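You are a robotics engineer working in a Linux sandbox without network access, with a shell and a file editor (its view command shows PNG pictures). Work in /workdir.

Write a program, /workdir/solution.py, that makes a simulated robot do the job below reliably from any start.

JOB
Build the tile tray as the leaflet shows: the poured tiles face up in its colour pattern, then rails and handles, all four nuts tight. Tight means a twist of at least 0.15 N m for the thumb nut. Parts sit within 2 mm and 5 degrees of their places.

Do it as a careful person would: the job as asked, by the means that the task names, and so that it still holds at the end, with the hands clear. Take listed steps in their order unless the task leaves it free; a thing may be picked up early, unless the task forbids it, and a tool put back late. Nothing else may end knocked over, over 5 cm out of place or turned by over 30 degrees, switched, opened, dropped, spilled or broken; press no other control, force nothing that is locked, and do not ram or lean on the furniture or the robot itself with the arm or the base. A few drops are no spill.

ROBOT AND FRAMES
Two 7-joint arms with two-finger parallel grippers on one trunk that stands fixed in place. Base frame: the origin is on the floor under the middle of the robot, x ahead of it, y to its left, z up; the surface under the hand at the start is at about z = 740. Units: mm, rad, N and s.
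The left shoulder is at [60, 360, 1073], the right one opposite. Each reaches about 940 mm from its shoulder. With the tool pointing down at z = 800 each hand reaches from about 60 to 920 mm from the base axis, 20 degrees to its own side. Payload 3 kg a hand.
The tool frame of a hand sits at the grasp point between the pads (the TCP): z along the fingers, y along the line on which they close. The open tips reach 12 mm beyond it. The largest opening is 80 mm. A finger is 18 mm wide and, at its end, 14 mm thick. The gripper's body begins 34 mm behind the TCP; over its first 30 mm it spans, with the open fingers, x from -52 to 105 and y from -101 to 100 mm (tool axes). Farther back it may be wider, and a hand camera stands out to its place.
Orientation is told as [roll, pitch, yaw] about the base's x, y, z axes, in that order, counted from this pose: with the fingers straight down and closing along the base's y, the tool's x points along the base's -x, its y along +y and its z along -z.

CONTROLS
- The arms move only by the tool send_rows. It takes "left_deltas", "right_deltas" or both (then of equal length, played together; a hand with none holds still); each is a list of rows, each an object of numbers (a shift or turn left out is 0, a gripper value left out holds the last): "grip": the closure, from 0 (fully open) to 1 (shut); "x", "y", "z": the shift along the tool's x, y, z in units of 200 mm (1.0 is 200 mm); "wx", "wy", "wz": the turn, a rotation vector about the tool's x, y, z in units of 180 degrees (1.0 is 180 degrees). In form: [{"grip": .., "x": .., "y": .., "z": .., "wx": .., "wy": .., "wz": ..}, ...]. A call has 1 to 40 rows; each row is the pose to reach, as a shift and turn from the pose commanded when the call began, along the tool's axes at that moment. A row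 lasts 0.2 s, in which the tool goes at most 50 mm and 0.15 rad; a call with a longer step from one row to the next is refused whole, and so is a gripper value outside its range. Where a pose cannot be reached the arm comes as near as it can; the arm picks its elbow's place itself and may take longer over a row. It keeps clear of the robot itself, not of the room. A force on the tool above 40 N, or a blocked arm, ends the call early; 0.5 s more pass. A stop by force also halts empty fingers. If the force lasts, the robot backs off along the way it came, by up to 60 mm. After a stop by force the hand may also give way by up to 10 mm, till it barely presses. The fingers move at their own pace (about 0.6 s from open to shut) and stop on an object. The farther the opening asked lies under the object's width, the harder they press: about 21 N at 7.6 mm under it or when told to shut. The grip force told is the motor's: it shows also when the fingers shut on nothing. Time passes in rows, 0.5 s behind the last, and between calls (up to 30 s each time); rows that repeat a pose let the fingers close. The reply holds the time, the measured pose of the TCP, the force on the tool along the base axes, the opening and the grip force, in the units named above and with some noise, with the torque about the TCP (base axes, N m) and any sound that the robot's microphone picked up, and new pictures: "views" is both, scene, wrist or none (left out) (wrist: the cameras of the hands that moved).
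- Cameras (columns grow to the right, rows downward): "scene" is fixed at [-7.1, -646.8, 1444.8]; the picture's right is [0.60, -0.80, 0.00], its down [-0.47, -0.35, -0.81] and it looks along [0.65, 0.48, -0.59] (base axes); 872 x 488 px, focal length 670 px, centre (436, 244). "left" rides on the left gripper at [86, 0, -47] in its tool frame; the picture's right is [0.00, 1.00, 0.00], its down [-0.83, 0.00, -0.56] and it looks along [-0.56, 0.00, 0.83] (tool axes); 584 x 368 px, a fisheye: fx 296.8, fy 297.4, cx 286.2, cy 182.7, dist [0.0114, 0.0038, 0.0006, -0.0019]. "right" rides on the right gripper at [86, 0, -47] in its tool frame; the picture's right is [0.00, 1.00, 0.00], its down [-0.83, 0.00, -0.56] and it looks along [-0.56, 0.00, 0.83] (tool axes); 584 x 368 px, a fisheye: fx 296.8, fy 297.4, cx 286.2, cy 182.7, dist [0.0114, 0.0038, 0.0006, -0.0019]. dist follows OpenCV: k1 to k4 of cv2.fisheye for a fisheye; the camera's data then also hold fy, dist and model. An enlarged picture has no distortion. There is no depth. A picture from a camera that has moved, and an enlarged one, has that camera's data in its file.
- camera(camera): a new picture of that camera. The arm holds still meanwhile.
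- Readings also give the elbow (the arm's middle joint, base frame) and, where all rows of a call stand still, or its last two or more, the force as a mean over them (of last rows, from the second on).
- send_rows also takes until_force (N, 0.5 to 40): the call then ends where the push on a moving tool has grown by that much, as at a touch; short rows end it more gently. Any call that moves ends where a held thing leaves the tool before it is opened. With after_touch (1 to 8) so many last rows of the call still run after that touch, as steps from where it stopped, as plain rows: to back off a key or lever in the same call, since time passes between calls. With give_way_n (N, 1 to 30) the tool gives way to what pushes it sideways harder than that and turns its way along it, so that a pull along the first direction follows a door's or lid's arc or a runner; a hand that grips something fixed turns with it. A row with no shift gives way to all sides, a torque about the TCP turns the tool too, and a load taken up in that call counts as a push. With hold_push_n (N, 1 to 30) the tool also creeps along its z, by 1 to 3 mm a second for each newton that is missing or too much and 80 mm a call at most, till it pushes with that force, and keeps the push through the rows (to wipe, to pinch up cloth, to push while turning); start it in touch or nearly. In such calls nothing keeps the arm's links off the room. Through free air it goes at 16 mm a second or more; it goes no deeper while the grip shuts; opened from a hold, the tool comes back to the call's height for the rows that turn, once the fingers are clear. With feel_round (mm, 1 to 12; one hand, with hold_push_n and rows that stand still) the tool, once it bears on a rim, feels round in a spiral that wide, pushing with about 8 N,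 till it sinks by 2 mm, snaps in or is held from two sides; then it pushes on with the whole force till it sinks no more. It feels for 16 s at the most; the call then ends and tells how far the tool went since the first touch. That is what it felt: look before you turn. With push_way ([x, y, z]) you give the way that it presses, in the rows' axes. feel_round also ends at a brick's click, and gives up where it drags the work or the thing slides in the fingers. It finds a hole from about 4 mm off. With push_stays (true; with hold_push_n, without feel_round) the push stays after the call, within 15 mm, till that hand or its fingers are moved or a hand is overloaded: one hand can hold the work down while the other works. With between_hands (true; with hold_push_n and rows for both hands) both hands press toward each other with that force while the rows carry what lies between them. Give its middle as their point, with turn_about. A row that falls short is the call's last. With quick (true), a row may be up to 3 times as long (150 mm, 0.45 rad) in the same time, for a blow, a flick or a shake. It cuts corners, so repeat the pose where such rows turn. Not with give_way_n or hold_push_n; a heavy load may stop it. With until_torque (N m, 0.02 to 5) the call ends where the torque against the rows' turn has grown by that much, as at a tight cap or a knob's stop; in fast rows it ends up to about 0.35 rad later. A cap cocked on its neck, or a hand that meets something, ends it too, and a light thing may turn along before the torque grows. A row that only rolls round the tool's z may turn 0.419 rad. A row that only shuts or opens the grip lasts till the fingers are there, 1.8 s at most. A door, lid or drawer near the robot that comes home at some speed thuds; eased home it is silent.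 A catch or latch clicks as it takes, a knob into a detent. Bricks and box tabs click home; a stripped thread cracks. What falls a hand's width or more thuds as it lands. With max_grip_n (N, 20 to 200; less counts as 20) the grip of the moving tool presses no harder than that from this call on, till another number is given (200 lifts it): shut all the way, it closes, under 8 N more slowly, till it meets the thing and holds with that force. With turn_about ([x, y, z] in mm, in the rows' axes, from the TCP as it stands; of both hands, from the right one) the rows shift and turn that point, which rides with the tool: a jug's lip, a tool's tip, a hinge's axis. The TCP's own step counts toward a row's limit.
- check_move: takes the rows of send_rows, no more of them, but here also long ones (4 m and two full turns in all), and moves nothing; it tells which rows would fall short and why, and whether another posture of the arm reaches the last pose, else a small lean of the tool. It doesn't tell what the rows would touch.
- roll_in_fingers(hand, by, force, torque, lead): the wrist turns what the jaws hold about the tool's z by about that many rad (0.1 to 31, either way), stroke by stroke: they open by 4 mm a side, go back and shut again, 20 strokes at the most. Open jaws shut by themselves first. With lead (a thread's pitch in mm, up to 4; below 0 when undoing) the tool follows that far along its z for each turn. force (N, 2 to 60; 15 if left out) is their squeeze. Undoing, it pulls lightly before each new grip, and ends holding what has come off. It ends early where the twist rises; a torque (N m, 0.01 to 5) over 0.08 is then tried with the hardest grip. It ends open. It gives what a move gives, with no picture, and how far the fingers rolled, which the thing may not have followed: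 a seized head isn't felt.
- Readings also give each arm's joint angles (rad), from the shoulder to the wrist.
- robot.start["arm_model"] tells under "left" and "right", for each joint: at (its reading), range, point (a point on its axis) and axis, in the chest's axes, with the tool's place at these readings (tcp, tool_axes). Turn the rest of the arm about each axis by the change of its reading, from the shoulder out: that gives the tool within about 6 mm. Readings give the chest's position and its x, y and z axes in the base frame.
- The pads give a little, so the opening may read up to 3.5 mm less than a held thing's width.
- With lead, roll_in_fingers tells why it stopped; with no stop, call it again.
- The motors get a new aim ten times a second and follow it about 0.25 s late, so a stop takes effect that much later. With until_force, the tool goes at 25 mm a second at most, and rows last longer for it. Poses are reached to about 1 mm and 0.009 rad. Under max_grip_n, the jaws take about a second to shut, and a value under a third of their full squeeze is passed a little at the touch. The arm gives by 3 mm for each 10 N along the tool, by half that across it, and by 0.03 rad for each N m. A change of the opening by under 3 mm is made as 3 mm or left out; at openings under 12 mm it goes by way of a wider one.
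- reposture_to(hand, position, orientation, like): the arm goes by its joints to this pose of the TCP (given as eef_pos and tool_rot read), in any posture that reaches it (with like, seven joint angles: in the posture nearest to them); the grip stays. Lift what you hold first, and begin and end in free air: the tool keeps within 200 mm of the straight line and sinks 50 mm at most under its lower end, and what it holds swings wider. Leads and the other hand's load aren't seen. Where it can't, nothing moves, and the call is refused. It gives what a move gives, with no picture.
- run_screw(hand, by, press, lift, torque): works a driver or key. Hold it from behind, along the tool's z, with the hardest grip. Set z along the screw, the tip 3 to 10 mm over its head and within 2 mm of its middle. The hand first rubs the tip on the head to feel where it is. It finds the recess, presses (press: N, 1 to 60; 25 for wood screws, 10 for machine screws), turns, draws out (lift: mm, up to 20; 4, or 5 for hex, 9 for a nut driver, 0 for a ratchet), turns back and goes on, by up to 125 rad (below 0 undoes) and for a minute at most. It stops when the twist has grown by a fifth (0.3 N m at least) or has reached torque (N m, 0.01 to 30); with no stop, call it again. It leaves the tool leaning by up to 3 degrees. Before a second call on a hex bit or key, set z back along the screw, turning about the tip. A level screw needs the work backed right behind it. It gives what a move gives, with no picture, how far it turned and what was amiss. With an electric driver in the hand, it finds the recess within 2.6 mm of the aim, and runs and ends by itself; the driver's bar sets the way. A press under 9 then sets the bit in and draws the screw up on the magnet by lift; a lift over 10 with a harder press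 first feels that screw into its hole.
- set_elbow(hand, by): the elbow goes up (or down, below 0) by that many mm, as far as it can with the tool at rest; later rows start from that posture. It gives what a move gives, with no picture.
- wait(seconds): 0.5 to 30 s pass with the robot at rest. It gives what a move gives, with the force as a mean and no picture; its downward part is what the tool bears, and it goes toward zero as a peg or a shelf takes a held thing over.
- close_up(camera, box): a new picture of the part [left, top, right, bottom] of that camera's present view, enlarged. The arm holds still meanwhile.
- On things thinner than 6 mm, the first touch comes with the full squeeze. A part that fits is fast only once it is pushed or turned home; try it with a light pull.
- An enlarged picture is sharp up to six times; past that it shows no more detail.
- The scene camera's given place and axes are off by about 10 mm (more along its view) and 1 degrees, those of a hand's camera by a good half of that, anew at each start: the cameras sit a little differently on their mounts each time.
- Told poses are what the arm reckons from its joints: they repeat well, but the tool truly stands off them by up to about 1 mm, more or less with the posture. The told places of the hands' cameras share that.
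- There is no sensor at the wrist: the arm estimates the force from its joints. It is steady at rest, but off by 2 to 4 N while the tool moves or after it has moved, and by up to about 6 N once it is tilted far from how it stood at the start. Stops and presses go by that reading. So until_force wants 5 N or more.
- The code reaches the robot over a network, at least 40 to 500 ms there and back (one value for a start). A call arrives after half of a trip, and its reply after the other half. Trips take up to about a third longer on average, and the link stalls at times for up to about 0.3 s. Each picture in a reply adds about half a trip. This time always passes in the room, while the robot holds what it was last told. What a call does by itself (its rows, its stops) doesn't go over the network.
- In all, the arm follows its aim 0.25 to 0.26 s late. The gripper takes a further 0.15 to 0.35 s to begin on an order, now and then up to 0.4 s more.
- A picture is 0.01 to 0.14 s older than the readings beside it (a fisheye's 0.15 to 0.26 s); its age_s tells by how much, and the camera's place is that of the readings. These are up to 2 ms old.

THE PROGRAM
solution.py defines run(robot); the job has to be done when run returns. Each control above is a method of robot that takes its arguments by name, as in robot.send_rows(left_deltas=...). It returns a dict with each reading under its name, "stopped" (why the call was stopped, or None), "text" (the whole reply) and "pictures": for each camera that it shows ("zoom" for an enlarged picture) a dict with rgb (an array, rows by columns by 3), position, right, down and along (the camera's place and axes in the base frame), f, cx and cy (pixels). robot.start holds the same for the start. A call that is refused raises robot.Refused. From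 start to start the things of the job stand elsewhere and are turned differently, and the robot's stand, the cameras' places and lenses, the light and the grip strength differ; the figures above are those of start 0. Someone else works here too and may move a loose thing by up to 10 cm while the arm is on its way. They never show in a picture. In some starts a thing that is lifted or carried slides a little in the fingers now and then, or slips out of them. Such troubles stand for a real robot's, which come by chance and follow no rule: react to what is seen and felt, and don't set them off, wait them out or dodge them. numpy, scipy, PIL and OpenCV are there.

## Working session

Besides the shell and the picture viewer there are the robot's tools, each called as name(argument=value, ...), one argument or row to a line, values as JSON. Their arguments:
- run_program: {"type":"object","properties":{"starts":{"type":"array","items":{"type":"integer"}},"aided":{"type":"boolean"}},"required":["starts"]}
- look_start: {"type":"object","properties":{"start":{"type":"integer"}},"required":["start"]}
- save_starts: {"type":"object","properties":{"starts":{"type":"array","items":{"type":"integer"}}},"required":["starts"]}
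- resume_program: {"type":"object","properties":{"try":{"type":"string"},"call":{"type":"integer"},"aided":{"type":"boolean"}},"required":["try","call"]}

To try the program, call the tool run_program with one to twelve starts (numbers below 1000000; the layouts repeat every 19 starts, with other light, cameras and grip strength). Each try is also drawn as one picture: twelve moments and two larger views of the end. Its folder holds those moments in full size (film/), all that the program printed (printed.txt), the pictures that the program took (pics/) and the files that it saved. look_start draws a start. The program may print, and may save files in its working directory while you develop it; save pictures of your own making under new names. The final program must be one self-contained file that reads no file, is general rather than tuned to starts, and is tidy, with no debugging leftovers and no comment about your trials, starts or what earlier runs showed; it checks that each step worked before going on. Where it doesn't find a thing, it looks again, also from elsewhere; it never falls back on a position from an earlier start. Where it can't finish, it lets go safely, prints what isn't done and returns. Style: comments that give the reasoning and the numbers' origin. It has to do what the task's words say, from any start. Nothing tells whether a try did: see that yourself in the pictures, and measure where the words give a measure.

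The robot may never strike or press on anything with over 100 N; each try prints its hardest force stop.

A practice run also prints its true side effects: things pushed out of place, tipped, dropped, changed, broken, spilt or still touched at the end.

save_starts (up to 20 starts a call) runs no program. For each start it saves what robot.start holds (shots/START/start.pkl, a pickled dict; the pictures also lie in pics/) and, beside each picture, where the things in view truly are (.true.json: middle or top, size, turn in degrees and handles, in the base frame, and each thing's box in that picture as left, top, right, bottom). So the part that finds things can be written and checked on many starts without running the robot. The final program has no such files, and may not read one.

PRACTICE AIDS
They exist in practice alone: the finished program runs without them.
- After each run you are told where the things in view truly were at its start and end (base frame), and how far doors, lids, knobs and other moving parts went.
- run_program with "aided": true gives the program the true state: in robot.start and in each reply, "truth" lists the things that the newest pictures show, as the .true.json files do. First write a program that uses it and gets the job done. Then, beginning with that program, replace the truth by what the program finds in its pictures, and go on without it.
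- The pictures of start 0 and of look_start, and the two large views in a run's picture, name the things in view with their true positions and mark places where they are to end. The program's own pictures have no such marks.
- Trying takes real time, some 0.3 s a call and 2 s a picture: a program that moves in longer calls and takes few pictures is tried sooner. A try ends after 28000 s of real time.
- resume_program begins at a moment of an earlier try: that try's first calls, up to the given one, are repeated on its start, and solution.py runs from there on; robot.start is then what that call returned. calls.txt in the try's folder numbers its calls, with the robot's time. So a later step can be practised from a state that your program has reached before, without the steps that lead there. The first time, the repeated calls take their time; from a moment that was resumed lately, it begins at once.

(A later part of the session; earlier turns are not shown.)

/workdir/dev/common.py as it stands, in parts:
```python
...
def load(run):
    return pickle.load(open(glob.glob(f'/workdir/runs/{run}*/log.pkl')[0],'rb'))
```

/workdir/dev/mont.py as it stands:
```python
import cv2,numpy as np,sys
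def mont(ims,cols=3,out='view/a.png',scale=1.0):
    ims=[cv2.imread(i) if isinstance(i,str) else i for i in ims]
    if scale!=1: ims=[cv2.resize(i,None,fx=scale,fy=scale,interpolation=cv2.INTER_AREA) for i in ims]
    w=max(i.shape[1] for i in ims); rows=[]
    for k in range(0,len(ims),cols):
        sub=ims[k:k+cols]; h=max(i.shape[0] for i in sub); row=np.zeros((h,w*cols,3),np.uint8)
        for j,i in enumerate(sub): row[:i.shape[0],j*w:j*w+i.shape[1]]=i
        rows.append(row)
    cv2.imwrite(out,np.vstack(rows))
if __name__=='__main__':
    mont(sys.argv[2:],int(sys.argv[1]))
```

```bash
cd /workdir && ls . src dev runs && cat src/0_head.py src/a_geometry.py src/b_parts.py
```

```text
.:
dev
pics
runs
shots
solution.py
src
start0
t1.py
t2.py
t3.py
t4.py
t5.py
t6.py
t7.py
t8.py
view

dev:
common.py
e1.py
e2.py
e3.py
m006.pkl
mont.py
parts0.py
parts1.py
vx.py
xlib.py

runs:
002_start1
003_start5
005_start13
006_start32
007_start100
007_start101
007_start102
007_start103
007_start104
007_start95
007_start96
007_start97
007_start98
007_start99

src:
0_head.py
a_geometry.py
b_parts.py
c_camera.py
"""Builds the poured tile tray."""

import itertools
from functools import lru_cache

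import cv2
import numpy as np
from scipy import ndimage
from scipy.optimize import least_squares
from scipy.spatial.transform import Rotation

# Typical colours of each material: (facing up, in shade). Only their ratios are used.
PALETTE = {
    "table": ((105, 135, 108), (105, 135, 108)),
    "wood": ((185, 148, 92), (125, 103, 52)),
    "ridge": ((190, 186, 170), (140, 132, 114)),
    "walnut": ((125, 88, 64), (62, 48, 34)),
    "steel": ((175, 172, 162), (175, 172, 162)),
    "strap": ((58, 56, 54), (32, 33, 30)),
    "hole": ((25, 17, 12), (25, 17, 12)),
    "brass": ((215, 172, 62), (110, 95, 25)),
    "clay": ((195, 193, 180), (160, 161, 143)),
    "orange": ((215, 130, 60), (215, 130, 60)),
    "magenta": ((190, 65, 110), (190, 65, 110)),
    "teal": ((55, 145, 148), (55, 145, 148)),
    "purple": ((110, 72, 150), (110, 72, 150)),
    "paper": ((200, 195, 180), (200, 195, 180)),
    "robot": ((60, 60, 60), (60, 60, 60)),
}


# ----------------------------------------------------------------------------
# Poses (4 x 4 matrices, mm)
# ----------------------------------------------------------------------------

# The tool's axes with the fingers straight down and closing along the base's y.
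DOWN = np.diag([-1.0, 1.0, -1.0])
UP = np.array([0.0, 0.0, 1.0])


def frame(position=(0, 0, 0), axes=None):
    pose = np.eye(4)
    pose[:3, 3] = position
    if axes is not None:
        pose[:3, :3] = axes
    return pose


def turn(vector):
    """The rotation matrix of a rotation vector."""
    return cv2.Rodrigues(np.asarray(vector, float))[0]


def turn_of(axes):
    """The rotation vector of a rotation matrix."""
    return Rotation.from_matrix(axes).as_rotvec()


def level(x, y, z, yaw=0.0):
    """The pose of a thing that lies level."""
    return frame((x, y, z), turn((0, 0, yaw)))


def upright(position, yaw=0.0, pitch=0.0):
    """A tool pose. At yaw 0 the camera is on the robot's side of the fingers;
    a positive pitch raises the camera and makes it look down more steeply."""
    return frame(position, turn((0, 0, yaw)) @ turn((0, pitch, 0)) @ DOWN)


def inverse(pose):
    return frame(-pose[:3, :3].T @ pose[:3, 3], pose[:3, :3].T)


def apply(pose, points):
    return np.asarray(points, float) @ pose[:3, :3].T + pose[:3, 3]


def shifted(pose, shift):
    return frame(pose[:3, 3] + shift, pose[:3, :3])


def raised(pose, height):
    return shifted(pose, UP * height)


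def yaw_of(pose):
    return np.arctan2(pose[1, 0], pose[0, 0])


def tilt_of(pose):
    return np.arccos(np.clip(pose[2, 2], -1, 1))


def wrap(angle, period=2 * np.pi):
    return (angle + period / 2) % period - period / 2


def unit(vector):
    return vector / np.maximum(np.linalg.norm(vector, axis=-1, keepdims=True), 1e-9)


def apart(a, b):
    """The level distance between two poses."""
    return float(np.linalg.norm(a[:2, 3] - b[:2, 3]))


# ----------------------------------------------------------------------------
# Shapes: lists of convex solids whose faces carry a material
# ----------------------------------------------------------------------------

class Solid:
    """A convex body between two rings of corners."""

    def __init__(self, first, second, material):
        count = len(first)
        self.corners = np.vstack([first, second]).astype(float)
        faces = [[i, (i + 1) % count, count + (i + 1) % count, count + i] for i in range(count)]
        faces += [list(range(count)), list(range(count, 2 * count))]
        self.material = list(PALETTE).index(material)
        self.middle = self.corners.mean(0)
        self.radius = np.linalg.norm(self.corners - self.middle, axis=1).max()
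        planes, faces_at = [], {}
        for index, face in enumerate(faces):
            ring = self.corners[face]
            normal = unit(np.cross(ring, np.roll(ring, -1, 0)).sum(0))
            normal *= np.sign(normal @ (ring[0] - self.middle))
            planes.append([*normal, normal @ ring[0]])
            for pair in zip(face, face[1:] + face[:1]):
                faces_at.setdefault(tuple(sorted(pair)), []).append(index)
        self.planes = np.array(planes)
        self.edges = np.array(list(faces_at))
        self.edge_faces = np.array(list(faces_at.values()))

    def looks(self, pose):
        """For each face its row of TINTS: faces that don't point up lie in shade."""
        return 2 * self.material + (self.planes[:, :3] @ pose[2, :3] < 0.5)

    def entry(self, eye, rays):
        """How far each ray goes till it enters (inf if it misses), and through which face."""
        slope = rays @ self.planes[:, :3].T
        slope[np.abs(slope) < 1e-9] = 1e-9
        reach = (self.planes[:, 3] - self.planes[:, :3] @ eye) / slope
        entering = np.where(slope < 0, reach, -np.inf)
        near, far = entering.max(1), np.where(slope > 0, reach, np.inf).min(1)
        return np.where((near < far) & (near > 0), near, np.inf), entering.argmax(1)


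def prism(outline, z0, z1, material, taper=1.0):
    outline = np.asarray(outline, float)
    middle = outline.mean(0)
    return Solid(np.insert(outline, 2, z0, 1), np.insert(middle + (outline - middle) * taper, 2, z1, 1), material)


def rectangle(length, width, x=0.0, y=0.0):
    return np.array([[-1, -1], [1, -1], [1, 1], [-1, 1]]) * [length / 2, width / 2] + [x, y]


def circle(diameter, x=0.0, y=0.0, count=20):
    angles = np.arange(count) * 2 * np.pi / count
    return np.column_stack([np.cos(angles), np.sin(angles)]) * diameter / 2 + [x, y]


def extruded(profile, axis, start, end, material):
    """A bar along x (axis 0) or y (axis 1) with a profile given as (across, z)."""
    profile = np.asarray(profile, float)
    return Solid(np.insert(profile, axis, start, 1), np.insert(profile, axis, end, 1), material)


# ----------------------------------------------------------------------------
# The kit, as measured in calibrated close-ups. Each part's origin is the middle of
# its underside, with x along its length.
# ----------------------------------------------------------------------------

TABLE_Z = 740.0
FLOOR = 12.0                 # the base board's top over the table: 10 mm on 2 mm feet
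PITCH = 53.0                 # of the pockets; 4 mm ridges leave 49 mm for a 48 mm tile
STUD_X, STUD_Y, STUD_TOP = 119.0, 93.0, 41.0
TILE_WIDTH, TILE_HEIGHT = 48.0, 8.4
RAIL_HEIGHT, HANDLE_HEIGHT, HANDLE_FOOT, BAR_WIDTH = 16.0, 36.0, 4.0, 18.0
NUT_WIDTH, NUT_HEIGHT = 21.0, 15.0
TIP = 12.0                   # the fingertips reach this far beyond the TCP

# The leaflet's rows in the order of its steps 2 to 4, each from left to right. Half a turn
# of the tray gives the same pattern, so either long side may count as the back.
PATTERN = (("orange", "magenta", "teal", "purple"),
           ("magenta", "teal", "teal", "magenta"),
           ("purple", "teal", "magenta", "orange"))
COLOURS = ("orange", "magenta", "teal", "purple")


def tray_shape():
    floor = FLOOR - 0.2
    shape = [prism(rectangle(257.6, 204.2), 2.2, floor, "wood")]
    ridge = np.array([[-2, 0], [2, 0], [2, 4.4], [1.1, 5.9], [-1.1, 5.9], [-2, 4.4]]) + [0, floor]
    for line in np.arange(-2, 2.1) * PITCH:
        shape.append(extruded(ridge + [line, 0], 1, -1.5 * PITCH - 2, 1.5 * PITCH + 2, "ridge"))
    for line in np.arange(-1.5, 1.6) * PITCH:
        shape.append(extruded(ridge + [line, 0], 0, -2 * PITCH - 2, 2 * PITCH + 2, "ridge"))
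    for end in (-1, 1):
        shape.append(prism(rectangle(20.4, 165.5, end * 118.7), floor, FLOOR + 14.8, "walnut"))
    return shape + [solid for end in (-1, 1) for side in (-1, 1) for solid in stud_shape(end * STUD_X, side * STUD_Y)]


def stud_shape(x, y):
    outline = circle(6.0, x, y, 12)
    return [prism(outline, FLOOR - 0.2, STUD_TOP - 1.7, "steel"),
            prism(outline, STUD_TOP - 1.7, STUD_TOP - 0.2, "steel", taper=0.6)]


def tile_shape(colour):
    corner = np.array([[24, 21.8], [23.35, 23.35], [21.8, 24]])
    outline = np.vstack([corner @ turn((0, 0, quarter * np.pi / 2))[:2, :2].T for quarter in range(4)])
    return [prism(outline, 0.2, TILE_HEIGHT - 0.6, "clay"), prism(outline, TILE_HEIGHT - 0.6, TILE_HEIGHT, colour)]


def rail_shape():
    holes = [prism(circle(7.6, end * STUD_X, 0, 16), -0.02, RAIL_HEIGHT - 0.08, "hole") for end in (-1, 1)]
    return [prism(rectangle(257.6, 17.7), 0, RAIL_HEIGHT - 0.1, "walnut"), *holes]


def handle_shape():
    shape = [prism(rectangle(99.6, 17.8), HANDLE_HEIGHT - 5, HANDLE_HEIGHT, "strap")]
    for end in (-1, 1):
        riser = np.array([[60.4, HANDLE_FOOT], [54.4, HANDLE_FOOT], [43.8, 35], [49.8, 35]]) * [end, 1]
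        shape.append(prism(rectangle(47.6, 17.8, end * 78.2), 0, HANDLE_FOOT, "strap"))
        shape.append(extruded(riser, 1, -8.9, 8.9, "strap"))
    return shape


def nut_shape():
    return [prism(circle(20.8, count=24), 0, 12.8, "brass"), prism(circle(18.4, count=24), 12.8, 14.8, "brass")]


@lru_cache(maxsize=None)
def finger_shape(gap):
    """The fingers and the hand behind them in the tool's frame, a little oversize."""
    shape = [prism(rectangle(64, 210), -90, -33, "robot")]
    for side in (-1, 1):
        shape.append(prism(rectangle(19, 15, 0, side * (gap / 2 + 7.3)), -9, TIP + 0.3, "robot"))
        shape.append(prism(rectangle(22, 24, 0, side * (gap / 2 + 19)), -40, -6, "robot"))
    return shape


SHAPES = {"tray": tray_shape(), "rail": rail_shape(), "handle": handle_shape(), "nut": nut_shape(),
          **{colour: tile_shape(colour) for colour in COLOURS}}
```

```bash
cd /workdir && cat src/c_camera.py dev/common.py dev/xlib.py
```

```text
# ----------------------------------------------------------------------------
# Pictures
# ----------------------------------------------------------------------------

class View:
    """A picture with its camera. `mount` is the true camera pose in the told camera's frame."""

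    def __init__(self, picture, mount, tool=None, gap=80.0):
        self.rgb = np.ascontiguousarray(picture["rgb"])
        self.size = np.array(self.rgb.shape[1::-1])
        u, _, v = np.linalg.svd(np.column_stack([picture["right"], picture["down"], picture["along"]]))
        self.told = frame(picture["position"], u @ v)
        self.pose = self.told @ mount
        self.focal = np.array([picture["f"], picture.get("fy", picture["f"])], float)
        self.centre = np.array([picture["cx"], picture["cy"]], float)
        self.dist = np.asarray(picture["dist"], float) if picture.get("model") == "fisheye" else None
        self.tool, self.gap = tool, gap

    @property
    def eye(self):
        return self.pose[:3, 3]

    def _bend(self, angle):
        square, k = angle * angle, self.dist
        return 1 + square * (k[0] + square * (k[1] + square * (k[2] + square * k[3])))

    def project(self, points):
        local = (np.asarray(points, float) - self.eye) @ self.pose[:3, :3]
        if self.dist is None:
            scale = 1 / np.maximum(local[..., 2], 1e-3)
        else:
            radius = np.hypot(local[..., 0], local[..., 1]) + 1e-9
            angle = np.minimum(np.arctan2(radius, local[..., 2]), 1.6)
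            scale = angle * self._bend(angle) / radius
        return local[..., :2] * scale[..., None] * self.focal + self.centre

    def rays(self, pixels):
        flat = (np.asarray(pixels, float) - self.centre) / self.focal
        if self.dist is None:
            ahead = np.ones(flat.shape[:-1])
        else:
            bent = angle = np.hypot(flat[..., 0], flat[..., 1]) + 1e-9
            for _ in range(3):
                angle = bent / self._bend(angle)
            ahead = bent / np.tan(angle)
        return unit(np.concatenate([flat, ahead[..., None]], -1)) @ self.pose[:3, :3].T

    def on_level(self, pixels, z):
        rays = self.rays(pixels)
        return self.eye + rays * ((z - self.eye[2]) / np.minimum(rays[..., 2], -1e-3))[..., None]

    def shows(self, pixels, margin=2):
        inside = np.all((pixels >= margin) & (pixels <= self.size - 1 - margin), -1)
        if self.dist is not None:  # a fisheye's corners are black beyond about 325 px
            inside &= np.linalg.norm(pixels - self.centre, axis=-1) < 318 - margin
        return inside

    def colours(self, pixels):
        pixels = np.asarray(pixels, np.float32)
        return cv2.remap(self.rgb, pixels[..., 0], pixels[..., 1], cv2.INTER_LINEAR,
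                         borderMode=cv2.BORDER_REPLICATE)


def tint(rgb):
    """Redness, blueness and (weighted low, since shadows change it) brightness, as logarithms:
    differences between two tints don't depend on a camera's exposure and colour cast."""
    logs = np.log(np.asarray(rgb, np.float32) + 15)  # the offset keeps grain in the dark small
    return np.stack([logs[..., 0] - logs[..., 1], logs[..., 2] - logs[..., 1], 0.35 * logs.mean(-1)], -1)


TINTS = tint(list(PALETTE.values())).reshape(-1, 3)


# ----------------------------------------------------------------------------
# Fitting a shape's edges to a picture
# ----------------------------------------------------------------------------

def cast(scene, eye, rays):
    """Distance and look of the first thing along each ray; scene: (shape, pose) pairs."""
    depth = np.full(len(rays), np.inf)
    look = np.zeros(len(rays), int)  # the table's, where no shape is hit
    for shape, pose in scene:
        own_eye, own_rays = (eye - pose[:3, 3]) @ pose[:3, :3], rays @ pose[:3, :3]
        for solid in shape:
            toward = solid.middle - own_eye
            near = np.flatnonzero(toward @ toward - (own_rays @ toward) ** 2 < solid.radius ** 2)
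            if len(near):
                reach, face = solid.entry(own_eye, own_rays[near])
                first = reach < depth[near]
                depth[near[first]], look[near[first]] = reach[first], solid.looks(pose)[face[first]]
    return depth, look


class Outline:
    """Points on those edges of a shape that a view should show as a change of colour."""

    def __init__(self, view, shape, pose, around, spacing=5.0):
        eye = apply(inverse(pose), view.eye)
        points, tangents, owners = [], [], []
        for number, solid in enumerate(shape):
            front = (solid.planes[:, :3] @ eye > solid.planes[:, 3])[solid.edge_faces]
            looks = solid.looks(pose)[solid.edge_faces]
            wanted = (front[:, 0] != front[:, 1]) | (front.all(1) & (looks[:, 0] != looks[:, 1]))
            ends = solid.corners[solid.edges[wanted]]
            pixels = view.project(apply(pose, ends))
            counts = np.clip(np.round(np.linalg.norm(pixels[:, 1] - pixels[:, 0], axis=1) / spacing), 1, 120)
            for (a, b), count in zip(ends, counts.astype(int)):
                points.append(a + (b - a) * ((np.arange(count) + 0.5) / count)[:, None])
                tangents.append(np.tile(unit(b - a), (count, 1)))
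                owners.append(np.full(count, number))
        points, tangents, owners = map(np.concatenate, (points, tangents, owners))
        world = apply(pose, points)
        pixels = view.project(world)
        along = unit(view.project(apply(pose, points + 0.1 * tangents)) - pixels)
        keep = view.shows(pixels, 5)
        points, owners, world, pixels, along = (a[keep] for a in (points, owners, world, pixels, along))
        normals = along[:, ::-1] * [1, -1]

        # What lies 1.5 px to either side tells which change to expect; fingers spoil a wider band.
        steps = np.array([0.0, -1.5, 1.5, -7.0, 7.0])[:, None, None]
        rays = view.rays(pixels + steps * normals).reshape(-1, 3)
        scene = [(shape, pose), *around]
        if view.tool is not None:
            scene.append((finger_shape(round(view.gap)), view.tool))
        depth, look = (a.reshape(5, -1) for a in cast(scene, view.eye, rays))
        change = TINTS[look[2]] - TINTS[look[1]]
        keep = ((depth[0] > np.linalg.norm(world - view.eye, axis=1) - 1.0)
                & (look // 2 != list(PALETTE).index("robot")).all(0)
                & (np.linalg.norm(change, axis=1) > 0.12))
        self.view = view
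        self.points, self.owners, self.pixels = points[keep], owners[keep], pixels[keep]
        self.normals, self.change = normals[keep], change[keep]

    def __len__(self):
        return len(self.points)

    def search(self, span):
        """Finds for each point the three likeliest edges within `span` px along its normal."""
        reach = int(np.ceil(span)) + 3
        offsets = np.arange(-reach, reach + 1.0)
        line = self.pixels[:, None] + offsets[:, None] * self.normals[:, None]
        along = (self.normals[:, ::-1] * [1, -1])[:, None]
        profile = tint(np.mean([self.view.colours(line + side * along) for side in (-1.5, 0, 1.5)], 0))
        slope = ndimage.gaussian_filter1d(profile, 1.0, axis=1, order=1, mode="nearest")
        size = np.linalg.norm(self.change, axis=1)[:, None]
        rise = np.maximum(np.einsum("nsc,nc->ns", slope, self.change) / size, 0)
        rise *= self.view.shows(line)
        # A blurred step of the expected size has a slope of about 0.3 of it per pixel.
        score = np.minimum(rise / (0.3 * size), 1) * (rise / (np.linalg.norm(slope, axis=2) + 1e-6)) ** 2
        before, here, after = rise[:, :-2], rise[:, 1:-1], rise[:, 2:]
        score = score[:, 1:-1] * ((here > before) & (here >= after))
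        place = offsets[1:-1] + 0.5 * (before - after) / np.minimum(before - 2 * here + after, -1e-9)
        best = np.argsort(-score * np.exp(-0.5 * (offsets[1:-1] / reach) ** 2), axis=1)[:, :3]
        self.scores = np.take_along_axis(score, best, 1)
        self.offsets = np.clip(np.take_along_axis(place, best, 1), -reach, reach)

    def shift(self, pose):
        """How far along their normals the points move when the shape takes this pose (px)."""
        return ((self.view.project(apply(pose, self.points)) - self.pixels) * self.normals).sum(1)

    def pull(self, shift, blur):
        """Toward which offset the edges near `shift` pull each point, and how surely."""
        weights = self.scores ** 2 * np.exp(-0.5 * ((self.offsets - shift[:, None]) / blur) ** 2)
        total = weights.sum(1)
        return (weights * self.offsets).sum(1) / (total + 1e-9), total / (total + 0.1)

    def support(self, pose):
        """Which points have a clear edge within 1.5 px."""
        return ((np.abs(self.offsets - self.shift(pose)[:, None]) < 1.5) & (self.scores > 0.2)).any(1)


# How far a thing may shift (mm) and turn (rad) along its own axes, as a fit's weak prior.
ON_TABLE = np.array([10, 10, 0, 0, 0, 0.2])
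FREE = np.array([10, 10, 10, 0.2, 0.2, 0.2])


def nudged(pose, step):
    return pose @ frame(step[:3], turn(step[3:]))


def fit(views, shape, pose, around=(), freedom=ON_TABLE, spans=(4.0, 1.0)):
    """Moves a shape onto its edges in the views, searching `spans` (mm) round it in turn.
    Returns the pose and the share of the expected edge that was found."""
    free = np.flatnonzero(freedom)
    basis = np.eye(6)[free] * freedom
    for span in spans:
        outlines = [o for o in (Outline(view, shape, pose, around) for view in views) if len(o) >= 8]
        if not outlines:
            return pose, 0.0
        reaches = []
        for outline in outlines:
            distance = np.median(np.linalg.norm(apply(pose, outline.points) - outline.view.eye, axis=1))
            reaches.append(np.clip(span * outline.view.focal[0] / distance, 3, 60))
            outline.search(reaches[-1] * 1.3)
        slopes = [np.column_stack([o.shift(nudged(pose, 1e-3 * b)) / 1e-3 for b in basis]) for o in outlines]
        step = np.zeros(len(free))
        for share in np.repeat(np.linspace(0, 1, 7), 2):  # from a wide pull to a narrow one
            normal, right = np.eye(len(free)), np.zeros(len(free))
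            for outline, slope, reach in zip(outlines, slopes, reaches):
                target, sure = outline.pull(slope @ step, (0.7 * reach) ** (1 - share) * 0.8 ** share)
                normal += (slope.T * sure) @ slope
                right += (slope.T * sure) @ target
            step = np.linalg.solve(normal, right)
        pose = nudged(pose, step @ basis)
    return pose, float(np.concatenate([o.support(pose) for o in outlines]).mean())
import numpy as np, cv2, pickle, sys, time, json, glob, os
from scipy.spatial.transform import Rotation
from scipy.optimize import least_squares
from scipy import ndimage
np.set_printoptions(precision=2,suppress=True,linewidth=200)
sys.path.insert(0,'/workdir/dev')
from mont import mont
def load(run):
    return pickle.load(open(glob.glob(f'/workdir/runs/{run}*/log.pkl')[0],'rb'))
import numpy as np, cv2, time, pickle
from scipy.spatial.transform import Rotation as Rot
np.set_printoptions(precision=2,suppress=True,linewidth=200)
D=np.diag([-1,1,-1.])
def ori(yaw=0,pitch=0,roll=0):
    return Rot.from_euler('xyz',[roll,pitch,yaw]).as_matrix()@D
class X:
    def __init__(s,robot):
        s.robot=robot; s.r=robot.start; s.log=[]; s.cmd={h:s.pose(h) for h in('left','right')}
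        s.keep(robot.start,'start')
    def pose(s,h):
        return np.array(s.r[h+'_eef_pos'],float),Rot.from_euler('xyz',s.r[h+'_tool_rot']).as_matrix()@D
    def keep(s,r,tag):
        s.r={**s.r,**r}
        s.log.append((tag,{k:v for k,v in s.r.items() if k not in('pictures','text')},r.get('pictures',{})))
        return r
    def save(s,name='log.pkl'):
        pickle.dump(s.log,open(name,'wb'))
    def rows(s,h,pts,step=45,astep=0.14,grip=None,hold=0):
        p0,R0=s.cmd[h]; p,R=p0,R0; rows=[]
        for q,Q in pts:
            q=np.array(q,float); w=Rot.from_matrix(R.T@Q).as_rotvec()
            n=max(1,int(np.ceil(max(np.linalg.norm(q-p)/step,np.linalg.norm(w)/astep))))
            for i in range(1,n+1):
                d=R0.T@(p+(q-p)*i/n-p0)/200; v=Rot.from_matrix(R0.T@R@Rot.from_rotvec(w*i/n).as_matrix()).as_rotvec()/np.pi
                row=dict(zip(('x','y','z','wx','wy','wz'),map(float,[*d,*v])))
                if grip is not None: row['grip']=grip
                rows.append(row)
            p,R=q,Q
        return rows+[rows[-1]]*hold,(p,R)
    def move(s,h,pts,tag='',step=45,grip=None,hold=0,**kw):
        rows,end=s.rows(h,pts,step,grip=grip,hold=hold)
        t=time.time()
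        r=s.keep(s.robot.send_rows(**{h+'_deltas':rows},**kw),tag)
        s.cmd[h]=end
        p,R=s.pose(h)
        print(tag,h,len(rows),'rows t=%.1f real=%.1f'%(r['time_s'],time.time()-t),'p',p,'err',p-end[0],Rot.from_matrix(R@end[1].T).as_rotvec()*1000,'F',r[h+'_ft_force'],'T',r[h+'_wrist_torque'],'gap',r[h+'_finger_gap'],r[h+'_grip_force'],r['stopped'],[k for k in r if k not in s.robot.start])
        if r['stopped']: s.cmd[h]=(p,R)
        return r
    def cam(s,h,tag=''):
        t=time.time(); r=s.keep(s.robot.camera(camera=h),tag); s.tc=time.time()-t
        return r
    def zoom(s,h,box,tag=''):
        t=time.time(); r=s.keep(s.robot.close_up(camera=h,box=box),tag); s.tz=time.time()-t
        return r
MOUNT=np.array([86,0,-47.]); CAMR=np.array([[0,1,0],[-0.8268,0,-0.5624],[-0.5624,0,0.8268]]).T
def box_at(x,h,P,size):
    p,R=x.pose(h); q=(np.array(P,float)-p-R@MOUNT)@(R@CAMR); r=np.hypot(q[0],q[1])+1e-9; t=np.arctan2(r,q[2])
    uv=np.array([286.2,182.7])+297*t*q[:2]/r; k=297*size/2/np.linalg.norm(q)
    return [int(max(0,uv[0]-k)),int(max(0,uv[1]-k)),int(min(584,uv[0]+k)),int(min(368,uv[1]+k))]
def aim(P,dist,R):
    return np.array(P,float)-R@CAMR[:,2]*dist-R@MOUNT,R
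def shoot(x,h,P,size,tag):
    return x.zoom(h,box_at(x,h,P,size),tag)
```

```bash
cd /workdir && python3 - <<'E'
import pickle,numpy as np,json,glob
np.set_printoptions(precision=1,suppress=True,linewidth=200)
for s in [0,1,5,6,13,19,1000]:
    st=pickle.load(open(f'shots/{s}/start.pkl','rb'))
    print(s,st['chest position'],st['left_eef_pos'],st['right_eef_pos'],st['left_tool_rot'])
print(st.keys())
for h in('left','right'):
  m=st['arm_model'][h]
  for j in m['joints'] if 'joints' in m else []: print(j)
  print({k:v for k,v in m.items() if k!='joints'})
print({k:(v if k!='rgb' else v.shape) for k,v in st['pictures']['left'].items()})
E
sed -n 1,200p dev/parts1.py | grep -n "def handeye" -A32
```

```text
0 [-0.0, -0.1, 1072.9] [645.6, 254.4, 1047.2] [609.4, -241.7, 1012.0] [0.0, 0.0, 0.002]
1 [0.0, -0.1, 1073.1] [571.5, 346.4, 1043.0] [637.2, -99.9, 1080.0] [0.0, 0.0, 0.002]
5 [-0.0, 0.0, 1073.1] [542.8, 348.6, 986.7] [523.6, -127.8, 1088.3] [0.0, 0.0, 0.002]
6 [-0.0, -0.0, 1073.0] [513.0, 280.3, 1055.2] [679.2, -162.5, 1013.8] [0.0, 0.0, 0.0]
13 [0.2, 0.1, 1073.1] [499.5, 282.6, 1009.9] [621.2, -226.5, 1086.3] [-0.002, -0.004, 0.0]
19 [-0.1, 0.1, 1073.0] [494.6, 281.7, 1009.1] [503.5, -188.1, 1056.2] [0.0, 0.0, -0.002]
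1000 [0.0, -0.0, 1073.2] [522.1, 238.1, 1086.6] [645.3, -257.9, 1071.5] [0.0, 0.0, 0.0]
dict_keys(['stopped', 'text', 'time_s', 'left_eef_pos', 'left_tool_rot', 'left_ft_force', 'left_wrist_torque', 'left_finger_gap', 'left_grip_force', 'left_joint angles', 'left_elbow', 'right_eef_pos', 'right_tool_rot', 'right_ft_force', 'right_wrist_torque', 'right_finger_gap', 'right_grip_force', 'right_joint angles', 'right_elbow', 'chest position', 'chest axes', 'pictures', 'arm_model'])
{'at': [0.13055, -0.22078, 0.12025, 2.27416, 0.02985, 1.08717, 0.23422], 'range': [[-2.86234, 2.86234], [-1.72788, 1.72788], [-2.86234, 2.86234], [0.10472, 3.03687], [-2.86234, 2.86234], [-0.57596, 3.12414], [-3.64774, 2.07694]], 'point': [[60.0, 360.0, 0.0], [60.0, 360.0, 0.0], [-8.6, 369.0, 308.3], [69.3, 348.8, 326.3], [436.7, 258.6, 220.6], [436.7, 258.6, 220.6], [522.3, 238.2, 113.6]], 'axis': [[0.0, 0.0, -1.0], [0.1303, 0.9915, 0.0], [0.2172, -0.0285, -0.9757], [0.2454, 0.9691, 0.0263], [-0.861, 0.2054, 0.4652], [0.232, 0.9727, -0.0002], [0.0003, 0.0001, 1.0]], 'slides': [False, False, False, False, False, False, False], 'tcp': [522.2, 238.2, 13.6], 'tool_axes': [[-1.0, -0.0002, 0.0003], [-0.0002, 1.0, -0.0001], [-0.0003, -0.0001, -1.0]]}
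{'at': [0.10332, 0.13875, 0.07243, 1.89159, -0.011, 1.1109, 0.17977], 'range': [[-2.86234, 2.86234], [-1.72788, 1.72788], [-2.86234, 2.86234], [0.10472, 3.03687], [-2.86234, 2.86234], [-0.57596, 3.12414], [-3.64774, 2.07694]], 'point': [[60.0, -360.0, 0.0], [60.0, -360.0, 0.0], [103.5, -355.5, 313.0], [183.9, -341.1, 301.6], [558.7, -273.9, 205.4], [558.7, -273.9, 205.4], [645.4, -258.1, 98.4]], 'axis': [[0.0, 0.0, 1.0], [-0.1032, 0.9947, 0.0], [0.1376, 0.0143, 0.9904], [-0.1742, 0.9847, 0.01], [0.8819, 0.1605, -0.4432], [-0.179, 0.9839, 0.0002], [0.0008, 0.0003, -1.0]], 'slides': [False, False, False, False, False, False, False], 'tcp': [645.5, -258.1, -1.6], 'tool_axes': [[-1.0, -0.0002, -0.0008], [-0.0002, 1.0, 0.0003], [0.0008, 0.0003, -1.0]]}
{'position': array([ 437. ,  238. , 1132.9]), 'right': array([ 0.,  1., -0.]), 'down': array([ 0.8, -0. ,  0.6]), 'along': array([ 0.6, -0. , -0.8]), 'f': 296.8, 'cx': 286.2, 'cy': 182.7, 'fy': 297.4, 'dist': array([ 0.,  0.,  0., -0.]), 'model': 'fisheye', 'age_s': 0.211, 'rgb': (368, 584, 3)}
66:def handeye(told,seen,T0,verbose=True):
67-    def res(x):
68-        M=nudged(np.eye(4),x[:6]); T=nudged(T0,[x[6],x[7],x[8],0,0,x[9]]); out=[]
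69-        for a,b in zip(told,seen):
70-            E=inverse(T)@a@M@b; out.append([*E[:3,3]/0.3,*turn_of(E[:3,:3])/0.0015])
71-        return np.concatenate([np.ravel(out),[x[8]/5]])
72-    r=least_squares(res,np.zeros(10),x_scale=[1,1,1,.01,.01,.01,1,1,1,.01])
73-    if verbose:
74-        print('mount',r.x[:3],r.x[3:6]*1000,'tray',nudged(T0,[*r.x[6:9],0,0,0])[:3,3],r.x[9]*1000,'rms',np.sqrt((r.fun[:-1].reshape(-1,6)**2).mean(0))*[.3,.3,.3,1.5,1.5,1.5])
75-    return nudged(np.eye(4),r.x[:6]),nudged(T0,[*r.x[6:9],0,0,r.x[9]])
76-NOMINAL=frame([85.7,0,-47.5],np.array([[0,1,0],[-0.8268,0,-0.5624],[-0.5624,0,0.8268]]).T)
77-def rail_shape(d):
78-    return [prism(rectangle(d['L'],d['w']),0,d['h'],'walnut')]+[prism(circle(d['hd'],a*d['hx'],0,16),d['h']-1,d['h']+0.02,'hole') for a in(-1,1)]
79-def handle_shape(d):
80-    w=d['w']/2; s=[extruded([[-d['x2'],d['h']-d['bt']],[d['x2'],d['h']-d['bt']],[d['x2'],d['h']],[-d['x2'],d['h']]],1,-w,w,'strap')]
81-    for a in(-1,1):
82-        s.append(prism(rectangle(d['L']/2-d['x1']+d['rt'],d['w'],a*(d['L']/2+d['x1']-d['rt'])/2),0,d['ft'],'strap'))
83-        s.append(extruded([[a*d['x1'],d['ft']],[a*(d['x1']-d['rt']),d['ft']],[a*(d['x2']-d['rt']),d['h']-1],[a*d['x2'],d['h']-1]],1,-w,w,'strap'))
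84-    return s
85-def nut_shape(d):
86-    return [prism(circle(d['D'],count=24),0,d['h1'],'brass'),prism(circle(d['D2'],count=24),d['h1'],d['h'],'brass')]
87-def tile_outline(a,r):
88-    return np.array([np.sign([np.cos(m),np.sin(m)])*(a/2-r)+r*np.array([np.cos(m+k),np.sin(m+k)]) for m in np.pi/4+np.arange(4)*np.pi/2 for k in(-np.pi/4,0,np.pi/4)])
89-def tile_shape(d,c='orange'):
90-    o=tile_outline(d['a'],d['r'])
91-    return [prism(o,0,d['h1'],'clay'),prism(o,d['h1'],d['h'],c)]
```

```bash
cd /workdir && python3 - <<'E'
import json,glob
for s in (13,0):
  seen={}
  for f in glob.glob(f'shots/{s}/pics/*.true.json'):
    d=json.load(open(f))
    for t in (d if isinstance(d,list) else d['things']):
        seen[(t['name'],tuple(t['centre']))]=t
  print(s)
  for k,t in sorted(seen.items()): print(' ',t['name'],t['centre'],t.get('yaw'))
E
cat dev/mont.py
```

```text
13
  poured tile [372.0, 446.0, 744.0] -79.0
  poured tile [381.0, 186.0, 744.0] 177.0
  poured tile [386.0, 541.0, 744.0] -159.0
  poured tile [387.0, 46.0, 744.0] 57.0
  poured tile [417.0, 282.0, 744.0] 81.0
  poured tile [441.0, 437.0, 744.0] 88.0
  poured tile [527.0, 243.0, 744.0] -2.0
  poured tile [536.0, 448.0, 744.0] -157.0
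  poured tile [595.0, 359.0, 744.0] 164.0
  poured tile [604.0, 274.0, 744.0] -115.0
  poured tile [651.0, 516.0, 744.0] 179.0
  poured tile [814.0, 380.0, 744.0] 124.0
  side rail [487.0, -212.0, 748.0] 0.0
  side rail [606.0, -410.0, 748.0] 162.0
  tray base [552.0, 18.0, 760.0] -92.0
  tray handle [518.0, -261.0, 758.0] -81.0
0
  poured tile [467.0, -1.0, 744.0] 31.0
  poured tile [469.0, 413.0, 744.0] -130.0
  poured tile [475.0, 525.0, 744.0] -27.0
  poured tile [538.0, 256.0, 744.0] 136.0
  poured tile [556.0, 340.0, 744.0] -103.0
  poured tile [572.0, 451.0, 744.0] 171.0
  poured tile [640.0, 378.0, 744.0] 14.0
  poured tile [666.0, 495.0, 744.0] -83.0
  poured tile [692.0, 565.0, 744.0] 84.0
  poured tile [696.0, 260.0, 744.0] -92.0
  poured tile [776.0, 273.0, 744.0] 26.0
  poured tile [797.0, 369.0, 744.0] -32.0
  side rail [625.0, -202.0, 748.0] 0.0
  side rail [731.0, -405.0, 748.0] 90.0
  tray base [635.0, 30.0, 760.0] 85.0
  tray handle [564.0, -237.0, 758.0] -90.0
import cv2,numpy as np,sys
def mont(ims,cols=3,out='view/a.png',scale=1.0):
    ims=[cv2.imread(i) if isinstance(i,str) else i for i in ims]
    if scale!=1: ims=[cv2.resize(i,None,fx=scale,fy=scale,interpolation=cv2.INTER_AREA) for i in ims]
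    w=max(i.shape[1] for i in ims); rows=[]
    for k in range(0,len(ims),cols):
        sub=ims[k:k+cols]; h=max(i.shape[0] for i in sub); row=np.zeros((h,w*cols,3),np.uint8)
        for j,i in enumerate(sub): row[:i.shape[0],j*w:j*w+i.shape[1]]=i
        rows.append(row)
    cv2.imwrite(out,np.vstack(rows))
if __name__=='__main__':
    mont(sys.argv[2:],int(sys.argv[1]))
```

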